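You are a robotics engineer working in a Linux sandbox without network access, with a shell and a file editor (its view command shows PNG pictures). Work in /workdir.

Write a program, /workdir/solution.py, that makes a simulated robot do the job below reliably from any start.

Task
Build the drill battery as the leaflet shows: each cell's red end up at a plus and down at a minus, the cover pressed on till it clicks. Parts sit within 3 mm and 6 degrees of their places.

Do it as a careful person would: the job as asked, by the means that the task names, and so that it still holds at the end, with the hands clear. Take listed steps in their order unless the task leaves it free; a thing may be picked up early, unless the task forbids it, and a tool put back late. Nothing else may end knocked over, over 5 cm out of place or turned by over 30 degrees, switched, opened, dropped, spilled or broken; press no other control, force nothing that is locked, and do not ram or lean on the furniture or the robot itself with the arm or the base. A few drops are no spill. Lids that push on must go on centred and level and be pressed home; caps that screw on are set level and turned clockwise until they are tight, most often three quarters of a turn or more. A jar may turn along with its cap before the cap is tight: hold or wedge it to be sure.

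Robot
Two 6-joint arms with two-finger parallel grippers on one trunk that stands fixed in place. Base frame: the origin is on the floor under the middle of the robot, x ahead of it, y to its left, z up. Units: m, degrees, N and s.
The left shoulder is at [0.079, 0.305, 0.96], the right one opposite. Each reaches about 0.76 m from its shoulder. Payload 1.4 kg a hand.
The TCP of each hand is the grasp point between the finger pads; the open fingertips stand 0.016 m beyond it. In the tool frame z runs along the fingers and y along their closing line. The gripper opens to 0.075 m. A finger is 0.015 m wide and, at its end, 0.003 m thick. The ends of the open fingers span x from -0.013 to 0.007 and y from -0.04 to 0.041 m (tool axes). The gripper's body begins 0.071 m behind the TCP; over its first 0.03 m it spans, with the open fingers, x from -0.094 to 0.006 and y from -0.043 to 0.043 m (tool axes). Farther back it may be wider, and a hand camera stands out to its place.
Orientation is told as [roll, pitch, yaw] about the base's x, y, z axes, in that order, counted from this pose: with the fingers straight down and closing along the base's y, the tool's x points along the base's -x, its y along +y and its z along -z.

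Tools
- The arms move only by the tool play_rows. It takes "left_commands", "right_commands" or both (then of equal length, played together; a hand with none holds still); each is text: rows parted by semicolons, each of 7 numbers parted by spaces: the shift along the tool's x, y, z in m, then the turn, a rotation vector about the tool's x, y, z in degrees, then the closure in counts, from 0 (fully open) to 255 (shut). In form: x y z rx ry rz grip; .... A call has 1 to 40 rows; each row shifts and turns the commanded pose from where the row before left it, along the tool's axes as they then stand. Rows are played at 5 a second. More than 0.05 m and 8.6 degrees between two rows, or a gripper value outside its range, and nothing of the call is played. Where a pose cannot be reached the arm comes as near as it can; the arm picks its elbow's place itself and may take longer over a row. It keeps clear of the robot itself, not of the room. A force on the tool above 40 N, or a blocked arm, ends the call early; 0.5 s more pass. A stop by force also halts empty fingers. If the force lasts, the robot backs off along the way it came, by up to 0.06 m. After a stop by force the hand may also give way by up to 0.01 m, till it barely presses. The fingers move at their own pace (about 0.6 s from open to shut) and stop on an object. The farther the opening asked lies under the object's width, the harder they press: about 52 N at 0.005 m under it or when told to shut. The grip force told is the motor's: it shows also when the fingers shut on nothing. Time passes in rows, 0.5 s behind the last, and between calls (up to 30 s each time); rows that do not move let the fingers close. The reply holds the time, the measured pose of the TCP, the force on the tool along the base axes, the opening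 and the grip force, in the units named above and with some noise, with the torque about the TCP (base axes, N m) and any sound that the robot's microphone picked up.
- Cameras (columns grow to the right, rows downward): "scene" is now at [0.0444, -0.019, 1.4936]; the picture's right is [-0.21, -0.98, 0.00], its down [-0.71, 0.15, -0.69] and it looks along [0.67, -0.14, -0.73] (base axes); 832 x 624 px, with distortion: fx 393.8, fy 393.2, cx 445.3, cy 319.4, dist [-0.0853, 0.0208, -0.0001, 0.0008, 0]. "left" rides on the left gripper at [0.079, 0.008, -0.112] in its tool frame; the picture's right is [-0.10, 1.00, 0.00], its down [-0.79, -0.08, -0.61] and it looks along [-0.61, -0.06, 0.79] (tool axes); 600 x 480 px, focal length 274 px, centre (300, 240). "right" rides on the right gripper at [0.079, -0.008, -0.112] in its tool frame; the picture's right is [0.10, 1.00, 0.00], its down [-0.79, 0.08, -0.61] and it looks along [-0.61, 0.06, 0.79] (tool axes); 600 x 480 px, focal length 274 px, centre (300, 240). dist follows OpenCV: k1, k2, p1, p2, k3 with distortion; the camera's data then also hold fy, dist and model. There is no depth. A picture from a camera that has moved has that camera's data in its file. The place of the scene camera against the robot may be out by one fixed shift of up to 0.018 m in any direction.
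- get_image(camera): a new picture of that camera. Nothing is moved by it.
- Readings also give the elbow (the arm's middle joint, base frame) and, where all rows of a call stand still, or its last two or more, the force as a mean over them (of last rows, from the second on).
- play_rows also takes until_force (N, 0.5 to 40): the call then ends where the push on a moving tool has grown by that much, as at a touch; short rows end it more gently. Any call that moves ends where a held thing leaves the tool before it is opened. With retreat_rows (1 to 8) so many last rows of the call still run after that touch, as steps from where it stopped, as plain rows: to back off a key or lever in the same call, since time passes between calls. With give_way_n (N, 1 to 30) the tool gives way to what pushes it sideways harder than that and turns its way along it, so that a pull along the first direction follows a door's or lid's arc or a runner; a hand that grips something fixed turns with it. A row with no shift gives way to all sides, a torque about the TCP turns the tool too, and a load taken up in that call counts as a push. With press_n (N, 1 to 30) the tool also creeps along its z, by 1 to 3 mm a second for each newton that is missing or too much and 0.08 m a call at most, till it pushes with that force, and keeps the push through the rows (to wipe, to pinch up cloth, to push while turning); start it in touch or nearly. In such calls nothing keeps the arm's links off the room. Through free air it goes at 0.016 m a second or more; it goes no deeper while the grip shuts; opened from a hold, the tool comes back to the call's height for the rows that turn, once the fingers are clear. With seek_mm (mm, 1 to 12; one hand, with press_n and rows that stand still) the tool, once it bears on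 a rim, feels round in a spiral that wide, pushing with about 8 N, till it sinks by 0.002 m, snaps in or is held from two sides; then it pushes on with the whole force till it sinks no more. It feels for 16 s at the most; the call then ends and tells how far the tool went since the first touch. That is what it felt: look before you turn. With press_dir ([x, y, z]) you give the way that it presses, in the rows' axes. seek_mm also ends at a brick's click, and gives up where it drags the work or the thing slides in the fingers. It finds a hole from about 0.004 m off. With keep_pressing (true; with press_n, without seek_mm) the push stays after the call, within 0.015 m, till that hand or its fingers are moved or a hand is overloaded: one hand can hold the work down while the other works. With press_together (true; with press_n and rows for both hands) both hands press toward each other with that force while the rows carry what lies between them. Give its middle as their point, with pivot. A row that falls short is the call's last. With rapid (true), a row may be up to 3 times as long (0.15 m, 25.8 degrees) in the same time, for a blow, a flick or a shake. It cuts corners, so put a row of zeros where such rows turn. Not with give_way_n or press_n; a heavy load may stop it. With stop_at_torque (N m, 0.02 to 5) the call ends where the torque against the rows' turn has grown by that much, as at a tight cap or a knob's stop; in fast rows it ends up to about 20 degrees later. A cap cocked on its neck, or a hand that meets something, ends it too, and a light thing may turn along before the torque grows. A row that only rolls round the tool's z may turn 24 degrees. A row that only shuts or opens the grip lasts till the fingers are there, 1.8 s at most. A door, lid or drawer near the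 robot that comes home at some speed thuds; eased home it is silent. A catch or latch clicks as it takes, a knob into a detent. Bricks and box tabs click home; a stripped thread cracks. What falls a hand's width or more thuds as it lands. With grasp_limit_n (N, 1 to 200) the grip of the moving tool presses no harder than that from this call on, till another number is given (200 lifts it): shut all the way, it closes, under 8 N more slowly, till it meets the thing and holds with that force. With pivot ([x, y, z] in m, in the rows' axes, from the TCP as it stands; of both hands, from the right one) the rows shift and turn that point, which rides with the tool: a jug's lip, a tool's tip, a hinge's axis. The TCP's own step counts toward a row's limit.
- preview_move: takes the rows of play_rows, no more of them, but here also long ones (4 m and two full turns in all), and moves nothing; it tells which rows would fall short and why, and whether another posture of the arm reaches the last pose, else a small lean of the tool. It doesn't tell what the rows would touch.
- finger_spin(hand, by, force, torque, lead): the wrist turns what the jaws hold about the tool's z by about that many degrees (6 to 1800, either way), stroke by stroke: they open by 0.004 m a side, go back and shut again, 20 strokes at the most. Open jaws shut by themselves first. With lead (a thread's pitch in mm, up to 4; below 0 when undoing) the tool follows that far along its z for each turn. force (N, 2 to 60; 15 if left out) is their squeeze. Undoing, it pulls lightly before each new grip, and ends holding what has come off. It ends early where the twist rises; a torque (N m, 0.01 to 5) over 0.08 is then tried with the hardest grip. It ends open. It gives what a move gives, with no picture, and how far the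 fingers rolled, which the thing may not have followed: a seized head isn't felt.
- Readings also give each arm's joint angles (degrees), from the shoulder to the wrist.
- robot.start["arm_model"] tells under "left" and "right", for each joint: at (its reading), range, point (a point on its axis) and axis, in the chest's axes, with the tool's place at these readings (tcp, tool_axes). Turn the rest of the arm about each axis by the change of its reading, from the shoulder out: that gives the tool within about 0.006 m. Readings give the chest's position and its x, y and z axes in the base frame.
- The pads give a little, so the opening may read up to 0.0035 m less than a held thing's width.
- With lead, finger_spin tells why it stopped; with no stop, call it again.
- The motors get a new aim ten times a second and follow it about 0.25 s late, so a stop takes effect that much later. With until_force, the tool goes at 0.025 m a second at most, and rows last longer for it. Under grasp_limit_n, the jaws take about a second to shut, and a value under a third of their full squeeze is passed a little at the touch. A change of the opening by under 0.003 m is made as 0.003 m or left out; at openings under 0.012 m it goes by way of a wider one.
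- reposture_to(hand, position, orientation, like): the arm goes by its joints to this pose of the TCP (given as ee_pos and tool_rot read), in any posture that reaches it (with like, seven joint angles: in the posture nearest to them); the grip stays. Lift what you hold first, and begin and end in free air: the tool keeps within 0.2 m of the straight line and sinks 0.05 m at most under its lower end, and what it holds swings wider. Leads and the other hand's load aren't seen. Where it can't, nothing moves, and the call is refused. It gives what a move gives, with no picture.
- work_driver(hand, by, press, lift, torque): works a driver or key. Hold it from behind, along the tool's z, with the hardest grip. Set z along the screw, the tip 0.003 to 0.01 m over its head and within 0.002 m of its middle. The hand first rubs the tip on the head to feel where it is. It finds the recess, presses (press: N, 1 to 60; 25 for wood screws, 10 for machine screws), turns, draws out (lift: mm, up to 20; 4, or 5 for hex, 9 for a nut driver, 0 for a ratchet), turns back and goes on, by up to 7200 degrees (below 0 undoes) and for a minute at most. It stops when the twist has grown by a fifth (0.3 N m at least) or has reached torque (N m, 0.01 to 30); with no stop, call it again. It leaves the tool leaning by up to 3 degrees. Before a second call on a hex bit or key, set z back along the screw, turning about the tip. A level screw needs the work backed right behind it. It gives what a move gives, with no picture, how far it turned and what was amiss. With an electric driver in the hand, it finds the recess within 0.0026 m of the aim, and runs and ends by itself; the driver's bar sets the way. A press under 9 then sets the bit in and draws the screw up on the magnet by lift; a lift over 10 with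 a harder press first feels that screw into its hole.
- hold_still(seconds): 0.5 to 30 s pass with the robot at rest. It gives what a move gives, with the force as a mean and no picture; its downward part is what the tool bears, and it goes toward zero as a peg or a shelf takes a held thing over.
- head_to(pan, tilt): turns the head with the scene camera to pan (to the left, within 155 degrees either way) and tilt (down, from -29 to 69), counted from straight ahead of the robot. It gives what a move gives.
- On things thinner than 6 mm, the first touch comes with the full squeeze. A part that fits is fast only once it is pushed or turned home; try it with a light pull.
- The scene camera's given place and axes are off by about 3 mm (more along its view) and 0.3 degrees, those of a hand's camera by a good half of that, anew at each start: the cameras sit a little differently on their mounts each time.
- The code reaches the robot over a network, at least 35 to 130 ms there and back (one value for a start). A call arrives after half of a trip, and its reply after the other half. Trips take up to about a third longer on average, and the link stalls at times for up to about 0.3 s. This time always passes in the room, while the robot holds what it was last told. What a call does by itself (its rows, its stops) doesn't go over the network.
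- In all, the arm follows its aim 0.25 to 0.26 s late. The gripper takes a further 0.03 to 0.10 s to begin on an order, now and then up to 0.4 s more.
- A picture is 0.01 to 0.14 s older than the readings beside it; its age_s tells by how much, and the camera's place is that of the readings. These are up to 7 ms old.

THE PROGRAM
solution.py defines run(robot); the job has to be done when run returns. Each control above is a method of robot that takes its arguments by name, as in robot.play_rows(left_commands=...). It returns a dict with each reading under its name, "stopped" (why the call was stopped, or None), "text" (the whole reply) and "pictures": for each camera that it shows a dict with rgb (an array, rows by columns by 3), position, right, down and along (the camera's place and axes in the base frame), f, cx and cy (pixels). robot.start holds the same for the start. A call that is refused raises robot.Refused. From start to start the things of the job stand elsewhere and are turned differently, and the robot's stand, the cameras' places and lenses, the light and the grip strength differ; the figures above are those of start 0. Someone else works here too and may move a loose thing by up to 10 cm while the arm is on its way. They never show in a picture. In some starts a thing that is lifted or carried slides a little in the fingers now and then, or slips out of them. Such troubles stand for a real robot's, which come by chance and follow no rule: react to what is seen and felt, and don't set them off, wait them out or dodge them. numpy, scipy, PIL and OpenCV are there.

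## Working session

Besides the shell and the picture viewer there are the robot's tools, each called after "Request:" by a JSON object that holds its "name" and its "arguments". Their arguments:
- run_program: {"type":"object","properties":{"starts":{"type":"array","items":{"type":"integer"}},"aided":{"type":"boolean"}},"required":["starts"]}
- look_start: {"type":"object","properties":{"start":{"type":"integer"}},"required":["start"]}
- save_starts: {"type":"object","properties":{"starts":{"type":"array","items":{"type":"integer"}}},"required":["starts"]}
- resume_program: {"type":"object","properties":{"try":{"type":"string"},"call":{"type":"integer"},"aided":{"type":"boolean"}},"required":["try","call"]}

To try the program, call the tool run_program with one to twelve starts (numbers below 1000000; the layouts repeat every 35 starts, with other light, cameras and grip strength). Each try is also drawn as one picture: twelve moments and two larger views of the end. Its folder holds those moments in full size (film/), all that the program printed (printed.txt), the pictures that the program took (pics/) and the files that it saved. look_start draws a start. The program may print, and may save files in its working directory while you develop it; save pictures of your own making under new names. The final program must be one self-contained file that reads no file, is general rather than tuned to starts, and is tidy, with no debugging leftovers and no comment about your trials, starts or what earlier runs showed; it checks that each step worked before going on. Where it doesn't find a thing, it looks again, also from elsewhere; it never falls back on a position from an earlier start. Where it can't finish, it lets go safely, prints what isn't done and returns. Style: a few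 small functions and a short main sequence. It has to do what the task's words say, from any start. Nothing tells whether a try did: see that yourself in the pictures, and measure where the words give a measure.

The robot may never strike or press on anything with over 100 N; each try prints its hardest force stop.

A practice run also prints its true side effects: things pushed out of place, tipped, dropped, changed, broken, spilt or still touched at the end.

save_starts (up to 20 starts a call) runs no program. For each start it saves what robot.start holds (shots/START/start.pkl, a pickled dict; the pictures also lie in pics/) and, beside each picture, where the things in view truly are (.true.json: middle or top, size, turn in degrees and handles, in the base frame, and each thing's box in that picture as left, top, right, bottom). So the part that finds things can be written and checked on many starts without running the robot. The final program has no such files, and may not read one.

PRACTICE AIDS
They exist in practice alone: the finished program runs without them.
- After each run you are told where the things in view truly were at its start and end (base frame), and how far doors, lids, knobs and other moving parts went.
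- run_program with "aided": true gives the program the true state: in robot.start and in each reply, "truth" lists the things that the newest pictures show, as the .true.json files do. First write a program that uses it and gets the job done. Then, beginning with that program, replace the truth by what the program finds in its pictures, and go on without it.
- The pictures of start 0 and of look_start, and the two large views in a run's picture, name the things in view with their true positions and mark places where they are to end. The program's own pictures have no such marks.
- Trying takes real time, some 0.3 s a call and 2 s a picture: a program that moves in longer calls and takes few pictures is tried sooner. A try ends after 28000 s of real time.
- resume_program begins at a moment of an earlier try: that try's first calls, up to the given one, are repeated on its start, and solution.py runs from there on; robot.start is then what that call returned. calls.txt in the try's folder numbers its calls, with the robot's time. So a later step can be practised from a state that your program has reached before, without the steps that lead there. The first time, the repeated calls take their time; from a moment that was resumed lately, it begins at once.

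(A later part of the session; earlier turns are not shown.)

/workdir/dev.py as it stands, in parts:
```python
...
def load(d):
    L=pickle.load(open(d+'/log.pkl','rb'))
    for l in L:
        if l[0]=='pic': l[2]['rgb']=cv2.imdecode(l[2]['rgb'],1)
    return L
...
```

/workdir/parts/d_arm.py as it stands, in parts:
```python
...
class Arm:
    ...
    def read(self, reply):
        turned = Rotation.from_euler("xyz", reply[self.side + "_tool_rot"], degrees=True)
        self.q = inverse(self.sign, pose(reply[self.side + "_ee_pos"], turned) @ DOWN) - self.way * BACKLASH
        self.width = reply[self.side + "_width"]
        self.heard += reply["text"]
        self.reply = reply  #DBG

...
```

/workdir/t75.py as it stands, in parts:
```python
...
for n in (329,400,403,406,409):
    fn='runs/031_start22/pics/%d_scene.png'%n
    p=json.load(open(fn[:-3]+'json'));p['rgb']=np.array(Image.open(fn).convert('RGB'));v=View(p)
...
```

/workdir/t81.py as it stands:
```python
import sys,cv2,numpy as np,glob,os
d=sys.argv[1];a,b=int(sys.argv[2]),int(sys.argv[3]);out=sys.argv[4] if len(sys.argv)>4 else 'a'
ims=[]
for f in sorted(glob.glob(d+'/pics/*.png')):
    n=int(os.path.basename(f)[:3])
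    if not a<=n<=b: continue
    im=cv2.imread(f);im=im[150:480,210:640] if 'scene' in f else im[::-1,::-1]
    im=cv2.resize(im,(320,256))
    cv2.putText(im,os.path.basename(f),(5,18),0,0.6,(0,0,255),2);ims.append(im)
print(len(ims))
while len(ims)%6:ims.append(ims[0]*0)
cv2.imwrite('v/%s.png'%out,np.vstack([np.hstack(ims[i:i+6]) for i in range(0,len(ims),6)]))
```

Request:
{"name": "run_program", "arguments": {"starts": [456,457,458,460,461,463,465,467,468,471]}}

```text
start 456: the program ran to its end; ended at 536 s after 340 calls; force stops 0; side effects: none; picture: runs/048_start456/film.png
truly, at the start (base frame, m): battery case middle [0.46, -0.039, 0.771], turned -61.0 degrees; battery cell middle [0.475, 0.235, 0.765], turned 90.0 degrees; battery cell middle [0.475, 0.18, 0.765], turned 90.0 degrees; battery cell middle [0.475, 0.125, 0.765], turned 90.0 degrees; battery cell middle [0.501, 0.302, 0.761], turned -107.0 degrees; battery cell middle [0.682, 0.202, 0.761], turned 165.0 degrees; battery cell middle [0.491, -0.299, 0.765], turned 86.0 degrees; battery cell middle [0.487, -0.353, 0.765], turned 86.0 degrees; battery cell middle [0.483, -0.408, 0.765], turned 86.0 degrees; battery cell middle [0.551, -0.303, 0.765], turned 86.0 degrees; battery cell middle [0.618, -0.335, 0.761], turned 170.0 degrees; link board middle [0.364, 0.25, 0.765], turned 68.0 degrees; battery cover middle [0.375, -0.269, 0.77], turned 65.0 degrees; punch box middle [0.28, -0.64, 0.748], turned -4.0 degrees; brown mailer left inner wall middle [0.298, -0.742, 0.741], turned to -0.0 degrees (shut 90.0, open 0.0); hand crank middle [0.54, 0.611, 0.79], turned 90.0 degrees
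truly, at the end (base frame, m): battery case middle [0.464, -0.008, 0.771], turned 74.0 degrees; battery cell middle [0.438, -0.053, 0.768], turned -152.0 degrees; battery cell middle [0.445, -0.029, 0.768], turned 159.0 degrees; battery cell middle [0.452, -0.005, 0.768], turned 178.0 degrees; battery cell middle [0.466, 0.043, 0.768], turned 129.0 degrees; battery cell middle [0.458, 0.019, 0.768], turned -128.0 degrees; link board middle [0.464, -0.009, 0.815], turned 74.0 degrees; battery cover middle [0.464, -0.008, 0.796], turned 74.0 degrees; punch box middle [0.28, -0.64, 0.748], turned -4.0 degrees; brown mailer left inner wall middle [0.298, -0.742, 0.741], turned to -0.0 degrees (shut 90.0, open 0.0); small grindstone middle [0.44, 0.675, 0.748], turned -90.0 degrees; brown mailer left wall top middle [0.298, -0.774, 0.741], turned to -0.0 degrees (shut 90.0, open 0.0); hand crank middle [0.54, 0.611, 0.79], turned 90.0 degrees; cell block middle [0.517, -0.356, 0.748], turned -94.0 degrees; brown mailer left outer wall middle [0.298, -0.807, 0.741], turned to -0.0 degrees (shut 90.0, open 0.0); brown mailer left front ear middle [0.223, -0.82, 0.741], turned to -0.0 degrees (shut 90.0, open 0.0)
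truly, parts that move: brown mailer left inner wall turns from 90 (shut) to 0 (open) degrees: -0 at the start, -0 to -0 on the way, -0 at the end; brown mailer left wall top turns from 90 (shut) to 0 (open) degrees: -0 at the start, -0 to -0 on the way, -0 at the end; brown mailer left outer wall turns from 90 (shut) to 0 (open) degrees: -0 at the start, -0 to -0 on the way, -0 at the end; brown mailer left front ear turns from 90 (shut) to 0 (open) degrees: -0 at the start, -0 to -0 on the way, -0 at the end

start 457: the program ran to its end; ended at 563 s after 345 calls; force stops 0; side effects: none; picture: runs/048_start457/film.png
truly, at the start (base frame, m): battery case middle [0.536, 0.049, 0.771], turned -137.0 degrees; battery cell middle [0.421, 0.313, 0.761], turned 40.0 degrees; battery cell middle [0.482, 0.23, 0.765], turned 92.0 degrees; battery cell middle [0.484, 0.175, 0.765], turned 92.0 degrees; battery cell middle [0.613, 0.296, 0.761], turned -95.0 degrees; battery cell middle [0.6, 0.205, 0.761], turned 1.0 degrees; battery cell middle [0.475, -0.205, 0.765], turned 90.0 degrees; battery cell middle [0.423, -0.265, 0.761], turned -76.0 degrees; battery cell middle [0.475, -0.315, 0.765], turned 90.0 degrees; battery cell middle [0.535, -0.205, 0.765], turned 90.0 degrees; battery cell middle [0.665, -0.292, 0.761], turned 38.0 degrees; link board middle [0.373, 0.088, 0.765], turned 99.0 degrees; battery cover middle [0.373, -0.137, 0.77], turned 120.0 degrees; punch box middle [0.28, -0.59, 0.748], turned -4.0 degrees; brown mailer left inner wall middle [0.298, -0.692, 0.741], turned to -0.0 degrees (shut 90.0, open 0.0); brown mailer left wall top middle [0.298, -0.724, 0.741], turned to -0.0 degrees (shut 90.0, open 0.0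)
truly, at the end (base frame, m): battery case middle [0.464, -0.038, 0.771], turned 105.0 degrees; battery cell middle [0.446, -0.017, 0.768], turned -40.0 degrees; battery cell middle [0.439, 0.007, 0.768], turned 18.0 degrees; battery cell middle [0.47, -0.01, 0.768], turned 77.0 degrees; battery cell middle [0.463, 0.014, 0.768], turned -125.0 degrees; battery cell middle [0.476, -0.034, 0.768], turned 2.0 degrees; battery cell middle [0.452, -0.041, 0.768], turned -179.0 degrees; battery cell middle [0.459, -0.065, 0.768], turned 13.0 degrees; battery cell middle [0.465, -0.089, 0.768], turned 62.0 degrees; battery cell middle [0.483, -0.059, 0.768], turned 58.0 degrees; battery cell middle [0.489, -0.082, 0.768], turned 52.0 degrees; link board middle [0.465, -0.037, 0.815], turned 105.0 degrees; battery cover middle [0.464, -0.038, 0.796], turned 105.0 degrees; punch box middle [0.28, -0.59, 0.748], turned -4.0 degrees; brown mailer left inner wall middle [0.298, -0.692, 0.741], turned to -0.0 degrees (shut 90.0, open 0.0); brown mailer left wall top middle [0.298, -0.724, 0.741], turned to -0.0 degrees (shut 90.0, open 0.0)
truly, parts that move: brown mailer left inner wall turns from 90 (shut) to 0 (open) degrees: -0 at the start, -0 to -0 on the way, -0 at the end; brown mailer left wall top turns from 90 (shut) to 0 (open) degrees: -0 at the start, -0 to -0 on the way, -0 at the end; brown mailer left front ear turns from 90 (shut) to 0 (open) degrees: -0 at the start, -0 to -0 on the way, -0 at the end

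start 458: the program ran to its end; ended at 1271 s after 602 calls; force stops 0; side effects: none; picture: runs/048_start458/film.png
truly, at the start (base frame, m): battery case middle [0.584, -0.016, 0.771], turned 111.0 degrees; battery cell middle [0.483, 0.317, 0.761], turned 49.0 degrees; battery cell middle [0.514, 0.195, 0.765], turned 91.0 degrees; battery cell middle [0.515, 0.14, 0.765], turned 91.0 degrees; battery cell middle [0.742, 0.233, 0.761], turned -146.0 degrees; battery cell middle [0.642, 0.124, 0.761], turned -64.0 degrees; battery cell middle [0.494, -0.282, 0.765], turned 81.0 degrees; battery cell middle [0.388, -0.301, 0.761], turned 80.0 degrees; battery cell middle [0.477, -0.391, 0.765], turned 81.0 degrees; battery cell middle [0.554, -0.292, 0.765], turned 81.0 degrees; link board middle [0.427, 0.064, 0.765], turned 80.0 degrees; battery cover middle [0.42, -0.153, 0.77], turned -95.0 degrees; cell block middle [0.515, -0.341, 0.748], turned -99.0 degrees; small grindstone middle [0.49, 0.675, 0.748], turned -90.0 degrees; hand crank middle [0.59, 0.611, 0.79], turned 90.0 degrees; cell block middle [0.544, 0.196, 0.748], turned -89.0 degrees
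truly, at the end (base frame, m): battery case middle [0.538, -0.125, 0.771], turned 46.0 degrees; battery cell middle [0.512, -0.17, 0.768], turned 21.0 degrees; battery cell middle [0.564, -0.115, 0.768], turned 93.0 degrees; battery cell middle [0.529, -0.151, 0.768], turned 59.0 degrees; battery cell middle [0.581, -0.097, 0.768], turned 169.0 degrees; battery cell middle [0.547, -0.134, 0.768], turned -67.0 degrees; battery cell middle [0.528, -0.116, 0.768], turned 127.0 degrees; battery cell middle [0.511, -0.134, 0.768], turned 124.0 degrees; battery cell middle [0.494, -0.152, 0.768], turned 169.0 degrees; battery cell middle [0.563, -0.08, 0.768], turned 111.0 degrees; battery cell middle [0.546, -0.098, 0.768], turned 132.0 degrees; link board middle [0.578, -0.173, 0.777], turned 47.0 degrees; battery cover middle [0.472, -0.006, 0.773], turned 60.0 degrees; punch box middle [0.33, -0.64, 0.748], turned -4.0 degrees; brown mailer left inner wall middle [0.348, -0.742, 0.741], turned to -0.0 degrees (shut 90.0, open 0.0); brown mailer left wall top middle [0.348, -0.774, 0.741], turned to -0.0 degrees (shut 90.0, open 0.0)
truly, parts that move: brown mailer left inner wall turns from 90 (shut) to 0 (open) degrees: -0 at the start, -0 to -0 on the way, -0 at the end; brown mailer left wall top turns from 90 (shut) to 0 (open) degrees: -0 at the start, -0 to -0 on the way, -0 at the end
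Stopped because the cover is not seen in the hand. Still to be fitted: {'cover': 1}.

start 460: the program ran to its end; ended at 534 s after 322 calls; force stops 0; side effects: none; picture: runs/048_start460/film.png
truly, at the start (base frame, m): battery case middle [0.399, -0.048, 0.771], turned -69.0 degrees; battery cell middle [0.459, 0.275, 0.761], turned 66.0 degrees; battery cell middle [0.371, 0.16, 0.765], turned 91.0 degrees; battery cell middle [0.372, 0.105, 0.765], turned 91.0 degrees; battery cell middle [0.507, 0.183, 0.761], turned -108.0 degrees; battery cell middle [0.595, 0.132, 0.761], turned -128.0 degrees; battery cell middle [0.423, -0.293, 0.765], turned 81.0 degrees; battery cell middle [0.414, -0.347, 0.765], turned 81.0 degrees; battery cell middle [0.406, -0.402, 0.765], turned 81.0 degrees; battery cell middle [0.482, -0.302, 0.765], turned 81.0 degrees; battery cell middle [0.474, -0.356, 0.765], turned 81.0 degrees; link board middle [0.265, 0.15, 0.765], turned 120.0 degrees; battery cover middle [0.298, -0.314, 0.77], turned -79.0 degrees; hand crank middle [0.44, 0.561, 0.79], turned 90.0 degrees; cell block middle [0.444, -0.352, 0.748], turned -99.0 degrees; cell block middle [0.401, 0.161, 0.748], turned -89.0 degrees
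truly, at the end (base frame, m): battery case middle [0.399, -0.048, 0.771], turned -69.0 degrees; battery cell middle [0.405, -0.099, 0.768], turned -79.0 degrees; battery cell middle [0.387, -0.052, 0.768], turned 159.0 degrees; battery cell middle [0.396, -0.076, 0.768], turned 147.0 degrees; battery cell middle [0.379, -0.029, 0.768], turned 146.0 degrees; battery cell middle [0.37, -0.005, 0.768], turned 164.0 degrees; link board middle [0.399, -0.048, 0.815], turned -69.0 degrees; battery cover middle [0.399, -0.048, 0.796], turned -70.0 degrees; hand crank middle [0.44, 0.561, 0.79], turned 90.0 degrees; punch box middle [0.18, -0.69, 0.748], turned -4.0 degrees; cell block middle [0.442, -0.352, 0.748], turned -99.0 degrees; peg block middle [0.44, 0.65, 0.758], turned -90.0 degrees; brown mailer left inner wall middle [0.198, -0.792, 0.741], turned to -0.0 degrees (shut 90.0, open 0.0); brown mailer left wall top middle [0.198, -0.824, 0.741], turned to -0.0 degrees (shut 90.0, open 0.0)
truly, parts that move: brown mailer left inner wall turns from 90 (shut) to 0 (open) degrees: -0 at the start, -0 to -0 on the way, -0 at the end; brown mailer left wall top turns from 90 (shut) to 0 (open) degrees: -0 at the start, -0 to -0 on the way, -0 at the end

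start 461: the program ran to its end; ended at 576 s after 344 calls; force stops 0; side effects: none; picture: runs/048_start461/film.png
truly, at the start (base frame, m): battery case middle [0.404, -0.007, 0.77], turned 71.0 degrees; battery cell middle [0.39, 0.331, 0.761], turned -10.0 degrees; battery cell middle [0.475, 0.23, 0.765], turned 90.0 degrees; battery cell middle [0.475, 0.175, 0.765], turned 90.0 degrees; battery cell middle [0.611, 0.335, 0.761], turned 114.0 degrees; battery cell middle [0.595, 0.138, 0.761], turned -132.0 degrees; battery cell middle [0.53, -0.234, 0.765], turned 79.0 degrees; battery cell middle [0.52, -0.288, 0.765], turned 79.0 degrees; battery cell middle [0.51, -0.342, 0.765], turned 79.0 degrees; battery cell middle [0.589, -0.245, 0.765], turned 79.0 degrees; battery cell middle [0.579, -0.299, 0.765], turned 79.0 degrees; link board middle [0.371, 0.203, 0.765], turned -77.0 degrees; battery cover middle [0.393, -0.243, 0.77], turned -90.0 degrees; punch box middle [0.28, -0.59, 0.748], turned -4.0 degrees; brown mailer left inner wall middle [0.298, -0.692, 0.741], turned to -0.0 degrees (shut 90.0, open 0.0); brown mailer left wall top middle [0.298, -0.724, 0.741], turned to -0.0 degrees (shut 90.0, open 0.0)
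truly, at the end (base frame, m): battery case middle [0.461, -0.023, 0.771], turned -76.0 degrees; battery cell middle [0.461, -0.075, 0.768], turned -152.0 degrees; battery cell middle [0.443, -0.002, 0.768], turned 138.0 degrees; battery cell middle [0.437, 0.023, 0.768], turned 123.0 degrees; battery cell middle [0.454, -0.05, 0.768], turned 139.0 degrees; battery cell middle [0.449, -0.027, 0.768], turned 134.0 degrees; link board middle [0.461, -0.023, 0.815], turned -76.0 degrees; battery cover middle [0.461, -0.023, 0.796], turned -76.0 degrees; punch box middle [0.28, -0.59, 0.748], turned -4.0 degrees; brown mailer left inner wall middle [0.298, -0.692, 0.741], turned to -0.0 degrees (shut 90.0, open 0.0); brown mailer left wall top middle [0.298, -0.724, 0.741], turned to -0.0 degrees (shut 90.0, open 0.0); brown mailer left outer wall middle [0.298, -0.757, 0.741], turned to -0.0 degrees (shut 90.0, open 0.0); brown mailer left front ear middle [0.223, -0.77, 0.741], turned to -0.0 degrees (shut 90.0, open 0.0); brown mailer left back ear middle [0.373, -0.77, 0.741], turned to 0.0 degrees (shut 90.0, open 0.0); small grindstone middle [0.44, 0.725, 0.748], turned -90.0 degrees; hand crank middle [0.54, 0.661, 0.79], turned 90.0 degrees
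truly, parts that move: brown mailer left inner wall turns from 90 (shut) to 0 (open) degrees: -0 at the start, -0 to -0 on the way, -0 at the end; brown mailer left wall top turns from 90 (shut) to 0 (open) degrees: -0 at the start, -0 to -0 on the way, -0 at the end; brown mailer left outer wall turns from 90 (shut) to 0 (open) degrees: -0 at the start, -0 to -0 on the way, -0 at the end; brown mailer left front ear turns from 90 (shut) to 0 (open) degrees: -0 at the start, -0 to -0 on the way, -0 at the end; brown mailer left back ear turns from 90 (shut) to 0 (open) degrees: 0 at the start, 0 to 0 on the way, 0 at the end

start 463: the program ran to its end; ended at 574 s after 344 calls; force stops 0; side effects: none; picture: runs/048_start463/film.png
truly, at the start (base frame, m): battery case middle [0.447, -0.089, 0.771], turned -128.0 degrees; battery cell middle [0.35, 0.235, 0.761], turned -70.0 degrees; battery cell middle [0.475, 0.13, 0.765], turned 90.0 degrees; battery cell middle [0.475, 0.075, 0.765], turned 90.0 degrees; battery cell middle [0.615, 0.192, 0.761], turned -98.0 degrees; battery cell middle [0.588, 0.132, 0.761], turned -177.0 degrees; battery cell middle [0.455, -0.296, 0.765], turned 89.0 degrees; battery cell middle [0.453, -0.35, 0.765], turned 89.0 degrees; battery cell middle [0.452, -0.405, 0.765], turned 89.0 degrees; battery cell middle [0.515, -0.297, 0.765], turned 89.0 degrees; battery cell middle [0.603, -0.345, 0.761], turned -71.0 degrees; link board middle [0.365, 0.084, 0.765], turned -81.0 degrees; battery cover middle [0.373, -0.357, 0.77], turned -93.0 degrees; punch box middle [0.28, -0.69, 0.748], turned -4.0 degrees; hand crank middle [0.54, 0.561, 0.79], turned 90.0 degrees; small grindstone middle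 [0.44, 0.625, 0.748], turned -90.0 degrees
truly, at the end (base frame, m): battery case middle [0.462, -0.061, 0.771], turned -74.0 degrees; battery cell middle [0.467, -0.033, 0.768], turned -114.0 degrees; battery cell middle [0.461, -0.009, 0.768], turned 55.0 degrees; battery cell middle [0.457, -0.088, 0.768], turned 112.0 degrees; battery cell middle [0.464, -0.112, 0.768], turned -110.0 degrees; battery cell middle [0.45, -0.064, 0.768], turned 168.0 degrees; battery cell middle [0.474, -0.057, 0.768], turned -165.0 degrees; battery cell middle [0.48, -0.081, 0.768], turned 44.0 degrees; battery cell middle [0.487, -0.105, 0.768], turned -169.0 degrees; battery cell middle [0.443, -0.04, 0.768], turned 151.0 degrees; battery cell middle [0.436, -0.016, 0.768], turned -22.0 degrees; link board middle [0.461, -0.061, 0.815], turned -74.0 degrees; battery cover middle [0.462, -0.061, 0.796], turned -74.0 degrees; punch box middle [0.28, -0.69, 0.748], turned -4.0 degrees; small grindstone middle [0.44, 0.625, 0.748], turned -90.0 degrees; cell block middle [0.483, -0.351, 0.748], turned -91.0 degrees
truly, parts that move: brown mailer left inner wall turns from 90 (shut) to 0 (open) degrees: -0 at the start, -0 to -0 on the way, -0 at the end

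start 465: the program ran to its end; ended at 667 s after 400 calls; force stops 0; side effects: none; picture: runs/048_start465/film.png
truly, at the start (base frame, m): battery case middle [0.492, 0.082, 0.771], turned 6.0 degrees; battery cell middle [0.438, 0.347, 0.761], turned 163.0 degrees; battery cell middle [0.511, 0.322, 0.765], turned 91.0 degrees; battery cell middle [0.512, 0.267, 0.765], turned 91.0 degrees; battery cell middle [0.635, 0.434, 0.761], turned 1.0 degrees; battery cell middle [0.654, 0.305, 0.761], turned 24.0 degrees; battery cell middle [0.518, -0.15, 0.765], turned 93.0 degrees; battery cell middle [0.484, -0.221, 0.761], turned -119.0 degrees; battery cell middle [0.524, -0.26, 0.765], turned 93.0 degrees; battery cell middle [0.578, -0.147, 0.765], turned 93.0 degrees; battery cell middle [0.648, -0.203, 0.761], turned 88.0 degrees; link board middle [0.421, 0.223, 0.765], turned -86.0 degrees; battery cover middle [0.412, -0.082, 0.77], turned -97.0 degrees; punch box middle [0.33, -0.49, 0.748], turned -4.0 degrees; brown mailer left inner wall middle [0.348, -0.592, 0.741], turned to -0.0 degrees (shut 90.0, open 0.0); brown mailer left wall top middle [0.348, -0.624, 0.741], turned to -0.0 degrees (shut 90.0, open 0.0)
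truly, at the end (base frame, m): battery case middle [0.518, 0.087, 0.771], turned -89.0 degrees; link board middle [0.517, 0.087, 0.815], turned -90.0 degrees; battery cover middle [0.518, 0.087, 0.796], turned -89.0 degrees; punch box middle [0.33, -0.49, 0.748], turned -4.0 degrees; brown mailer left inner wall middle [0.348, -0.592, 0.741], turned to -0.0 degrees (shut 90.0, open 0.0); brown mailer left wall top middle [0.348, -0.624, 0.741], turned to -0.0 degrees (shut 90.0, open 0.0); brown mailer left front ear middle [0.273, -0.67, 0.741], turned to -0.0 degrees (shut 90.0, open 0.0); brown mailer left outer wall middle [0.348, -0.657, 0.741], turned to -0.0 degrees (shut 90.0, open 0.0); brown mailer left back ear middle [0.423, -0.67, 0.741], turned to 0.0 degrees (shut 90.0, open 0.0); brown mailer front wall middle [0.271, -0.765, 0.741], turned to 0.0 degrees (shut 90.0, open 0.0); brown mailer middle [0.348, -0.765, 0.741], turned -90.0 degrees; brown mailer left lid wing middle [0.5, -0.677, 0.741], turned to 0.0 degrees (shut 90.0, open 0.0); cell block middle [0.541, 0.322, 0.748], turned -89.0 degrees; brown mailer back wall middle [0.425, -0.765, 0.741], turned to -0.0 degrees (shut 90.0, open 0.0)
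truly, parts that move: brown mailer left inner wall turns from 90 (shut) to 0 (open) degrees: -0 at the start, -0 to -0 on the way, -0 at the end; brown mailer left wall top turns from 90 (shut) to 0 (open) degrees: -0 at the start, -0 to -0 on the way, -0 at the end; brown mailer left front ear turns from 90 (shut) to 0 (open) degrees: -0 at the start, -0 to -0 on the way, -0 at the end; brown mailer left outer wall turns from 90 (shut) to 0 (open) degrees: -0 at the start, -0 to -0 on the way, -0 at the end; brown mailer left back ear turns from 90 (shut) to 0 (open) degrees: 0 at the start, 0 to 0 on the way, 0 at the end; brown mailer front wall turns from 90 (shut) to 0 (open) degrees: 0 at the start, 0 to 0 on the way, 0 at the end; brown mailer left lid wing turns from 90 (shut) to 0 (open) degrees: 0 at the start, 0 to 0 on the way, 0 at the end; brown mailer back wall turns from 90 (shut) to 0 (open) degrees: -0 at the start, -0 to -0 on the way, -0 at the end

start 467: the program ran to its end; ended at 718 s after 395 calls; force stops 0; side effects: none; picture: runs/048_start467/film.png
truly, at the start (base frame, m): battery case middle [0.446, -0.071, 0.771], turned -13.0 degrees; battery cell middle [0.44, 0.308, 0.761], turned -37.0 degrees; battery cell middle [0.467, 0.173, 0.765], turned 94.0 degrees; battery cell middle [0.471, 0.118, 0.765], turned 94.0 degrees; battery cell middle [0.371, 0.309, 0.761], turned 40.0 degrees; battery cell middle [0.639, 0.181, 0.761], turned -122.0 degrees; battery cell middle [0.465, -0.303, 0.765], turned 89.0 degrees; battery cell middle [0.464, -0.358, 0.765], turned 89.0 degrees; battery cell middle [0.463, -0.413, 0.765], turned 89.0 degrees; battery cell middle [0.525, -0.305, 0.765], turned 89.0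 degrees; battery cell middle [0.511, -0.242, 0.761], turned -16.0 degrees; link board middle [0.381, 0.157, 0.765], turned -78.0 degrees; battery cover middle [0.355, -0.233, 0.77], turned 90.0 degrees; cell block middle [0.494, -0.359, 0.748], turned -91.0 degrees; cell block middle [0.497, 0.175, 0.748], turned -86.0 degrees; small grindstone middle [0.44, 0.675, 0.748], turned -90.0 degrees
truly, at the end (base frame, m): battery case middle [0.461, -0.062, 0.771], turned 92.0 degrees; battery cell middle [0.476, -0.112, 0.768], turned -80.0 degrees; battery cell middle [0.475, -0.087, 0.768], turned 66.0 degrees; battery cell middle [0.472, -0.036, 0.768], turned 51.0 degrees; battery cell middle [0.471, -0.012, 0.768], turned 21.0 degrees; battery cell middle [0.473, -0.061, 0.768], turned -120.0 degrees; battery cell middle [0.451, -0.113, 0.768], turned -161.0 degrees; battery cell middle [0.45, -0.088, 0.768], turned -161.0 degrees; battery cell middle [0.449, -0.063, 0.768], turned -175.0 degrees; battery cell middle [0.447, -0.013, 0.768], turned 150.0 degrees; battery cell middle [0.448, -0.039, 0.768], turned 81.0 degrees; link board middle [0.461, -0.063, 0.815], turned 92.0 degrees; battery cover middle [0.461, -0.062, 0.796], turned 92.0 degrees; punch box middle [0.28, -0.64, 0.748], turned -4.0 degrees; brown mailer left inner wall middle [0.298, -0.742, 0.741], turned to -0.0 degrees (shut 90.0, open 0.0); small grindstone middle [0.44, 0.675, 0.748], turned -90.0 degrees
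truly, parts that move: brown mailer left inner wall turns from 90 (shut) to 0 (open) degrees: -0 at the start, -0 to -0 on the way, -0 at the end; brown mailer left wall top turns from 90 (shut) to 0 (open) degrees: -0 at the start, -0 to -0 on the way, -0 at the end

start 468: the program ran to its end; ended at 616 s after 368 calls; force stops 0; side effects: none; picture: runs/048_start468/film.png
truly, at the start (base frame, m): battery case middle [0.538, 0.068, 0.771], turned -112.0 degrees; battery cell middle [0.37, 0.441, 0.761], turned 94.0 degrees; battery cell middle [0.475, 0.33, 0.765], turned 90.0 degrees; battery cell middle [0.475, 0.275, 0.765], turned 90.0 degrees; battery cell middle [0.609, 0.363, 0.761], turned -45.0 degrees; battery cell middle [0.535, 0.33, 0.765], turned 90.0 degrees; battery cell middle [0.458, -0.106, 0.765], turned 89.0 degrees; battery cell middle [0.457, -0.161, 0.765], turned 89.0 degrees; battery cell middle [0.455, -0.216, 0.765], turned 89.0 degrees; battery cell middle [0.518, -0.108, 0.765], turned 89.0 degrees; battery cell middle [0.578, -0.091, 0.761], turned -138.0 degrees; link board middle [0.382, 0.185, 0.765], turned 69.0 degrees; battery cover middle [0.36, -0.067, 0.77], turned 76.0 degrees; cell block middle [0.487, -0.162, 0.748], turned -91.0 degrees; cell block middle [0.505, 0.33, 0.748], turned -90.0 degrees; leaflet middle [0.722, 0.086, 0.873], turned -91.0 degrees
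truly, at the end (base frame, m): battery case middle [0.462, 0.09, 0.771], turned 105.0 degrees; link board middle [0.462, 0.09, 0.815], turned 105.0 degrees; battery cover middle [0.462, 0.09, 0.796], turned 105.0 degrees; punch box middle [0.28, -0.49, 0.748], turned -4.0 degrees; brown mailer left inner wall middle [0.298, -0.592, 0.741], turned to -0.0 degrees (shut 90.0, open 0.0); brown mailer left wall top middle [0.298, -0.624, 0.741], turned to -0.0 degrees (shut 90.0, open 0.0); brown mailer left front ear middle [0.223, -0.67, 0.741], turned to -0.0 degrees (shut 90.0, open 0.0); brown mailer left outer wall middle [0.298, -0.657, 0.741], turned to -0.0 degrees (shut 90.0, open 0.0); brown mailer left back ear middle [0.373, -0.67, 0.741], turned to 0.0 degrees (shut 90.0, open 0.0); brown mailer front wall middle [0.221, -0.765, 0.741], turned to 0.0 degrees (shut 90.0, open 0.0); brown mailer middle [0.298, -0.765, 0.741], turned -90.0 degrees; brown mailer left lid wing middle [0.45, -0.677, 0.741], turned to 0.0 degrees (shut 90.0, open 0.0); cell block middle [0.505, 0.331, 0.748], turned -91.0 degrees; brown mailer back wall middle [0.375, -0.765, 0.741], turned to -0.0 degrees (shut 90.0, open 0.0); brown mailer lid middle [0.45, -0.765, 0.741], turned to -0.0 degrees (shut 90.0, open 0.0)
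truly, parts that move: brown mailer left inner wall turns from 90 (shut) to 0 (open) degrees: -0 at the start, -0 to -0 on the way, -0 at the end; brown mailer left wall top turns from 90 (shut) to 0 (open) degrees: -0 at the start, -0 to -0 on the way, -0 at the end; brown mailer left front ear turns from 90 (shut) to 0 (open) degrees: -0 at the start, -0 to -0 on the way, -0 at the end; brown mailer left outer wall turns from 90 (shut) to 0 (open) degrees: -0 at the start, -0 to -0 on the way, -0 at the end; brown mailer left back ear turns from 90 (shut) to 0 (open) degrees: 0 at the start, 0 to 0 on the way, 0 at the end; brown mailer front wall turns from 90 (shut) to 0 (open) degrees: 0 at the start, 0 to 0 on the way, 0 at the end; brown mailer left lid wing turns from 90 (shut) to 0 (open) degrees: 0 at the start, 0 to 0 on the way, 0 at the end; brown mailer back wall turns from 90 (shut) to 0 (open) degrees: -0 at the start, -0 to -0 on the way, -0 at the end

start 471: the program ran to its end; ended at 555 s after 360 calls; force stops 0; side effects: none; picture: runs/048_start471/film.png
truly, at the start (base frame, m): battery case middle [0.517, 0.071, 0.771], turned 102.0 degrees; battery cell middle [0.397, 0.4, 0.761], turned -100.0 degrees; battery cell middle [0.464, 0.279, 0.765], turned 89.0 degrees; battery cell middle [0.463, 0.224, 0.765], turned 89.0 degrees; battery cell middle [0.666, 0.314, 0.761], turned 58.0 degrees; battery cell middle [0.593, 0.219, 0.761], turned -155.0 degrees; battery cell middle [0.469, -0.161, 0.765], turned 105.0 degrees; battery cell middle [0.483, -0.214, 0.765], turned 105.0 degrees; battery cell middle [0.498, -0.267, 0.765], turned 105.0 degrees; battery cell middle [0.527, -0.145, 0.765], turned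 105.0 degrees; battery cell middle [0.62, -0.259, 0.761], turned -102.0 degrees; link board middle [0.365, 0.152, 0.765], turned -74.0 degrees; battery cover middle [0.384, -0.178, 0.77], turned -84.0 degrees; punch box middle [0.28, -0.54, 0.748], turned -4.0 degrees; brown mailer left inner wall middle [0.298, -0.642, 0.741], turned to -0.0 degrees (shut 90.0, open 0.0); brown mailer left wall top middle [0.298, -0.674, 0.741], turned to -0.0 degrees (shut 90.0, open 0.0)
truly, at the end (base frame, m): battery case middle [0.489, -0.025, 0.771], turned -31.0 degrees; battery cell middle [0.474, -0.001, 0.768], turned -145.0 degrees; battery cell middle [0.452, 0.012, 0.768], turned 90.0 degrees; battery cell middle [0.495, -0.014, 0.768], turned 73.0 degrees; battery cell middle [0.526, -0.061, 0.768], turned 71.0 degrees; battery cell middle [0.516, -0.027, 0.768], turned -170.0 degrees; battery cell middle [0.538, -0.04, 0.768], turned 105.0 degrees; battery cell middle [0.439, -0.01, 0.768], turned -177.0 degrees; battery cell middle [0.461, -0.023, 0.768], turned 119.0 degrees; battery cell middle [0.504, -0.048, 0.768], turned 109.0 degrees; battery cell middle [0.483, -0.035, 0.768], turned -85.0 degrees; link board middle [0.489, -0.025, 0.815], turned -31.0 degrees; battery cover middle [0.489, -0.025, 0.796], turned -31.0 degrees; punch box middle [0.28, -0.54, 0.748], turned -4.0 degrees; brown mailer left inner wall middle [0.298, -0.642, 0.741], turned to -0.0 degrees (shut 90.0, open 0.0); brown mailer left wall top middle [0.298, -0.674, 0.741], turned to -0.0 degrees (shut 90.0, open 0.0)
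truly, parts that move: brown mailer left inner wall turns from 90 (shut) to 0 (open) degrees: -0 at the start, -0 to -0 on the way, -0 at the end; brown mailer left wall top turns from 90 (shut) to 0 (open) degrees: -0 at the start, -0 to -0 on the way, -0 at the end
```

```bash
cd /workdir && for d in runs/048_*; do echo $d printed=$(wc -c < $d/printed.txt) $(ls $d/pics | grep scene.png | sed 's/_scene.png//' | tr '\n' ' '); done; ls runs/048_start458/pics | grep png | sed 's/.png//' | awk -F_ '$1>330' | tr '\n' ' '; python t81.py runs/048_start458 345 470 a
```

```text
runs/048_start456 printed=0 000 005 024 049
runs/048_start457 printed=0 000 005 024 049
runs/048_start458 printed=85 000 005 024 050 407 409 411 413 421 423 425 427 464 466 468 470 478 480 482 484 510 512 514 516 533 535 537 539 565 567 569 571 579 581 583 585 612 614 616 618 634 636 638 640
runs/048_start460 printed=0 000 005 024
runs/048_start461 printed=0 000 005 024 049
runs/048_start463 printed=0 000 005 024 049
runs/048_start465 printed=0 000 005 024 050 411
runs/048_start467 printed=0 000 005 024 050 263
runs/048_start468 printed=0 000 006 025 049
runs/048_start471 printed=0 000 005 024 050
331_right 333_right 337_right 339_right 341_right 344_right 347_right 352_right 354_right 356_right 360_right 362_right 364_right 370_right 372_right 378_right 380_right 382_right 386_right 389_right 391_right 393_right 397_right 407_scene 409_scene 411_scene 413_scene 416_right 421_scene 423_scene 425_scene 427_scene 430_right 436_right 438_right 442_right 445_right 451_right 453_right 457_right 459_right 464_scene 466_scene 468_scene 470_scene 473_right 478_scene 480_scene 482_scene 484_scene 487_right 496_left 498_left 503_right 505_right 510_scene 512_scene 514_scene 516_scene 519_left 521_left 526_left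 528_left 533_scene 535_scene 537_scene 539_scene 542_left 551_right 553_right 557_right 559_right 565_scene 567_scene 569_scene 571_scene 574_right 579_scene 581_scene 583_scene 585_scene 588_right 598_left 600_left 604_right 607_right 612_scene 614_scene 616_scene 618_scene 621_left 623_left 627_left 629_left 634_scene 636_scene 638_scene 640_scene 643_left 39
```

View /workdir/v/a.png

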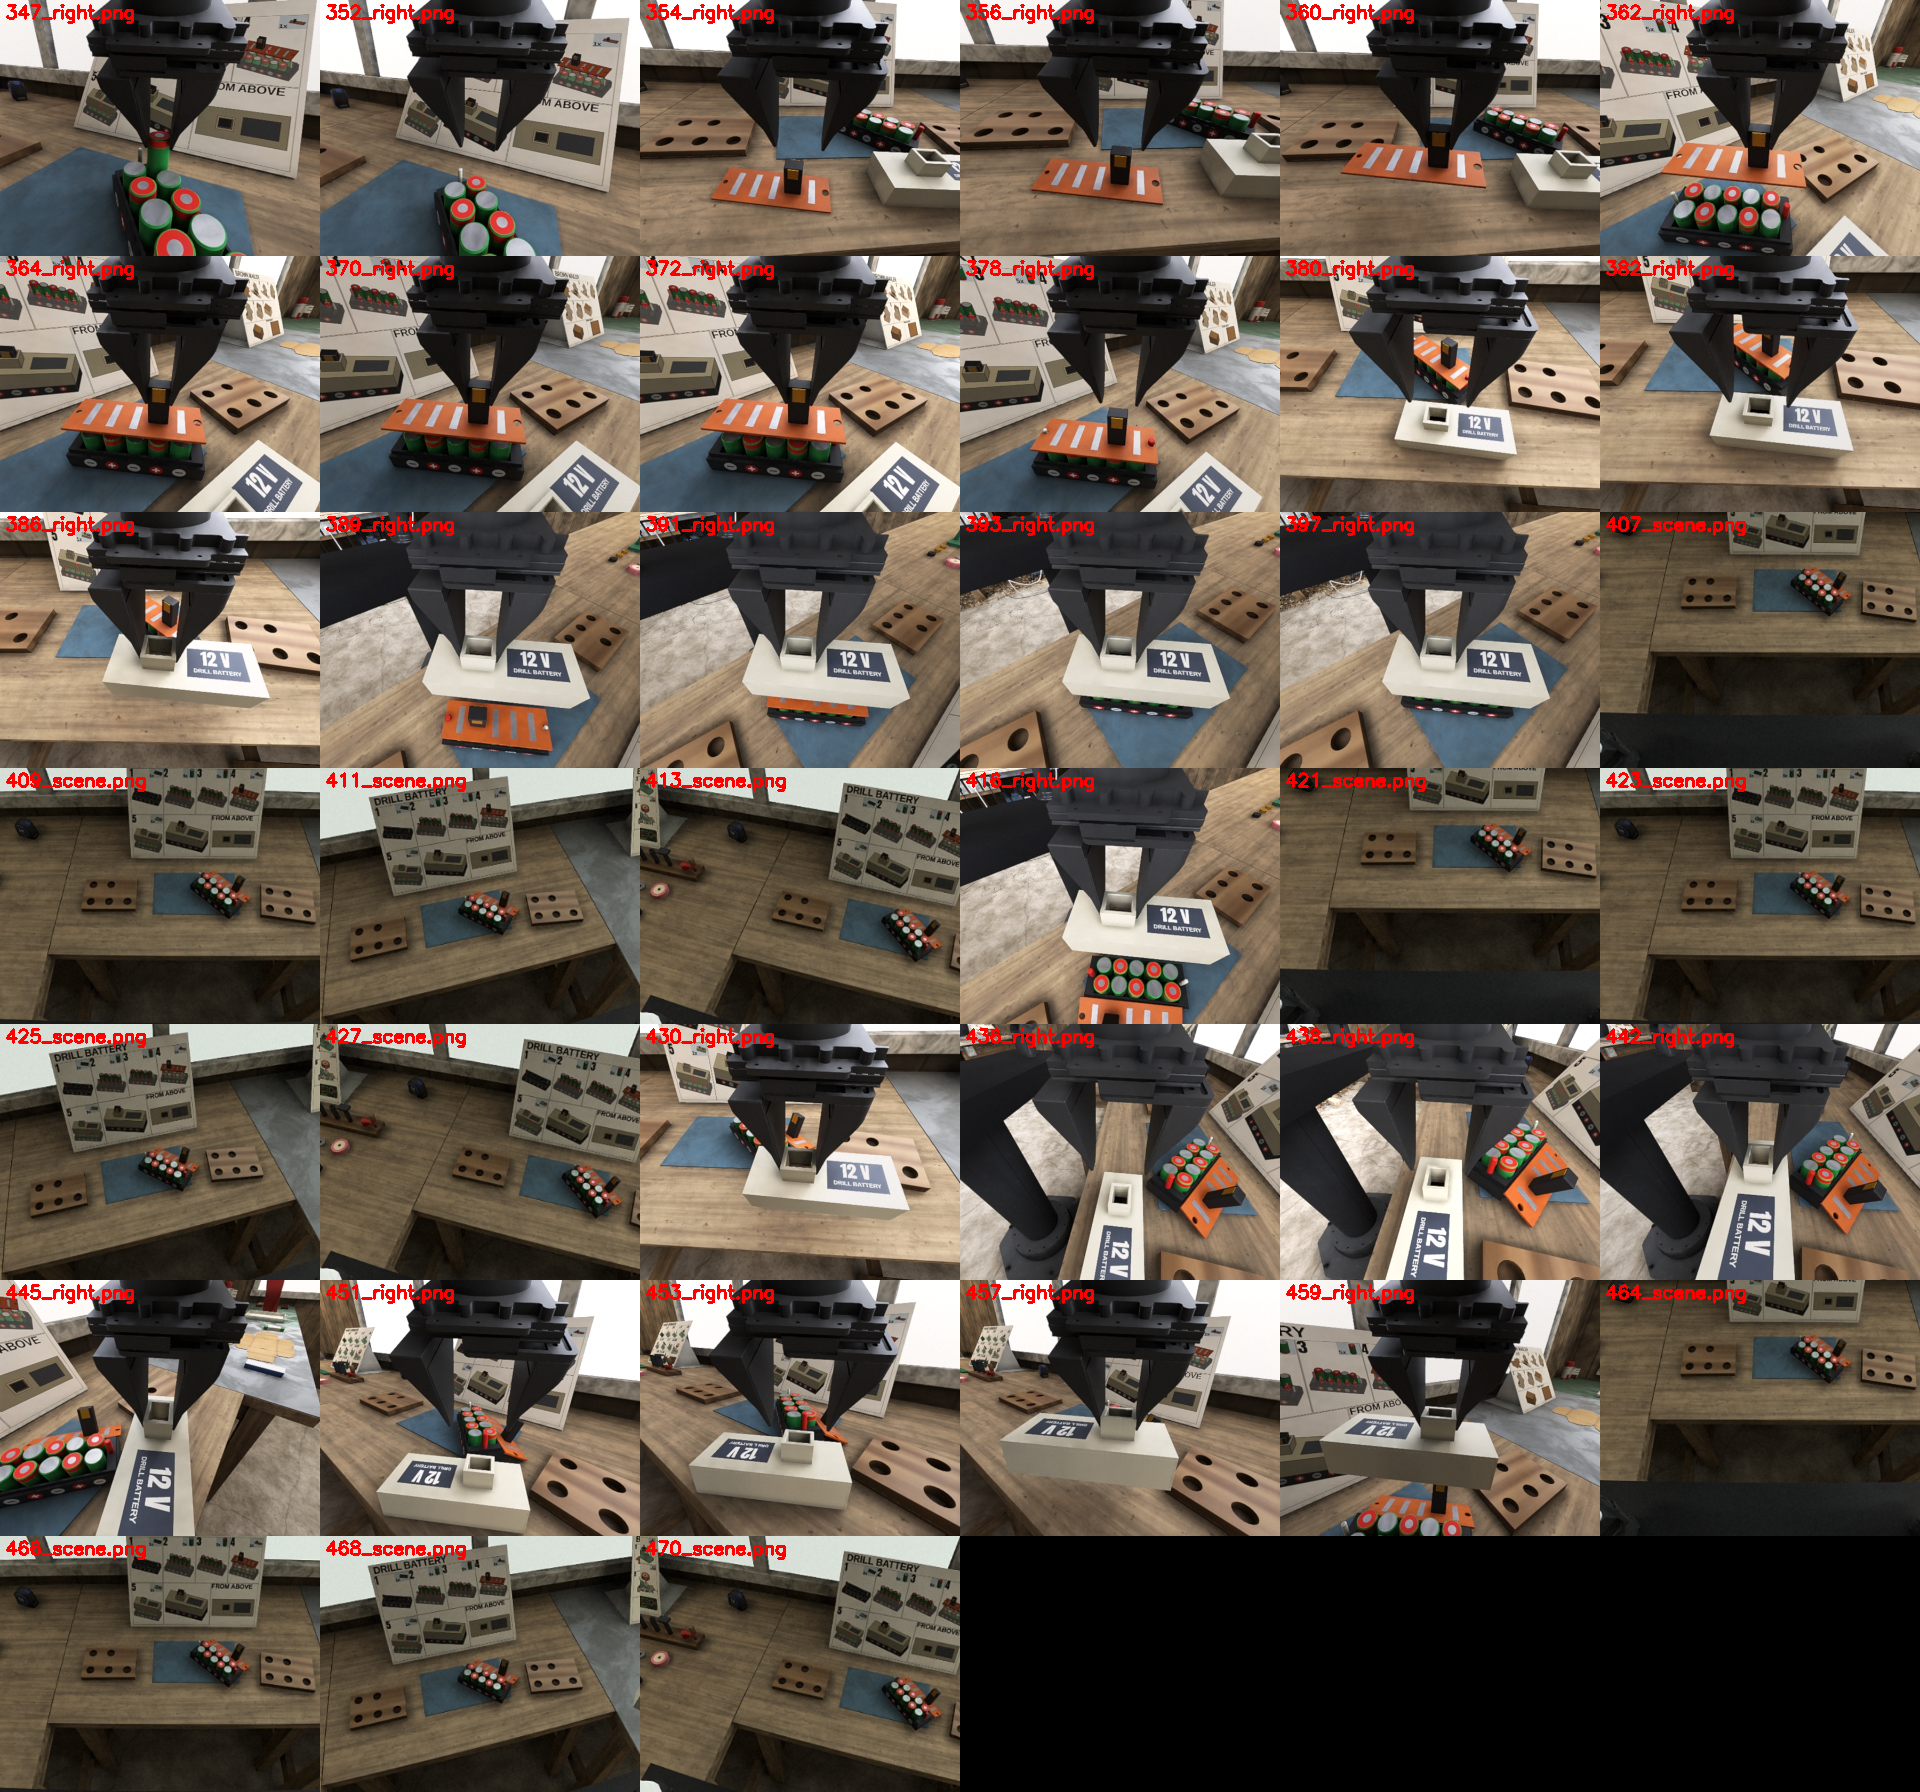

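```bash
cd /workdir && python - <<'E'
L=open('runs/048_start458/calls.txt').read().splitlines()
H=[i for i,l in enumerate(L) if 'head_to' in l]
h=H[3]
print(' | '.join(L[h-30:h+1]))
import json,numpy as np,cv2
for n in ('386','389','391','393','397'):
    j=json.load(open('runs/048_start458/pics/%s_right.json'%n));print(n,j['position'],j['along'])
ims=[cv2.resize((255*(cv2.imread('runs/048_start458/pics/%s_right.png'%n)[::-1,::-1][200:480,140:520]/255)**0.8).astype(np.uint8),None,fx=1.6,fy=1.6,interpolation=cv2.INTER_CUBIC) for n in ('391','393','397')]
cv2.imwrite('v/a.png',np.hstack(ims))
E
cat x_turn.py
```

```text
333 537.7 s play_rows | 334 539.2 s play_rows | 335 540.2 s play_rows | 336 541.8 s play_rows | 337 541.9 s get_image | 338 548.0 s play_rows | 339 548.1 s get_image | 340 549.7 s play_rows | 341 549.8 s get_image | 342 551.5 s play_rows | 343 552.5 s play_rows | 344 554.3 s play_rows | 345 554.4 s get_image | 346 561.4 s play_rows | 347 561.5 s get_image | 348 565.2 s play_rows | 349 565.3 s get_image | 350 568.5 s play_rows | 351 568.6 s get_image | 352 570.1 s play_rows | 353 571.1 s play_rows | 354 572.1 s play_rows | 355 572.2 s get_image | 356 574.5 s play_rows | 357 575.9 s play_rows | 358 592.7 s play_rows | 359 593.5 s reposture_to | 360 594.3 s reposture_to | 361 595.3 s play_rows | 362 603.8 s play_rows | 363 605.0 s head_to
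386 [0.3389, -0.1216, 0.9737] [0.6184, -0.0276, -0.7854]
389 [0.5475, -0.1707, 1.0308] [-0.4618, 0.4114, -0.7858]
391 [0.5777, -0.1994, 1.0235] [-0.47, 0.4027, -0.7855]
393 [0.5812, -0.1996, 0.9806] [-0.4607, 0.4032, -0.7907]
397 [0.5794, -0.1984, 0.9849] [-0.4614, 0.3986, -0.7926]
def run(robot):
    robot.start["pictures"]={s:robot.get_image(camera=s)["pictures"][s] for s in ("left","right")}
    job=Job(robot)
    for arm in job.arms: arm.anchor()
    job.case.parts=list(STEPS[:10])
    job.attempt(job.survey);job.attempt(job.get_bearings)
    job.attempt(job.fit,10)
    def spin():
        usual,GRIPS[COVER.name]=GRIPS[COVER.name],[]
        try:
            c=job.cover;S=job.stands(c);S=S[[abs(yaw_of(inv(c.pose)@s))>140 for s in S]]
            plans=plan_transfers(job.arms,COVER,c.pose,S,ABOVE,job.solids(c));plan=plans[costs(plans).argmin()]
        finally: GRIPS[COVER.name]=usual
        if job.approach(c,plan): job.take(c,plan);job.set_down(plan.arm,plan.goal)
    job.attempt(spin);job.attempt(spin)
    job.attempt(job.fit,11);job.attempt(job.park,job.arms)
```

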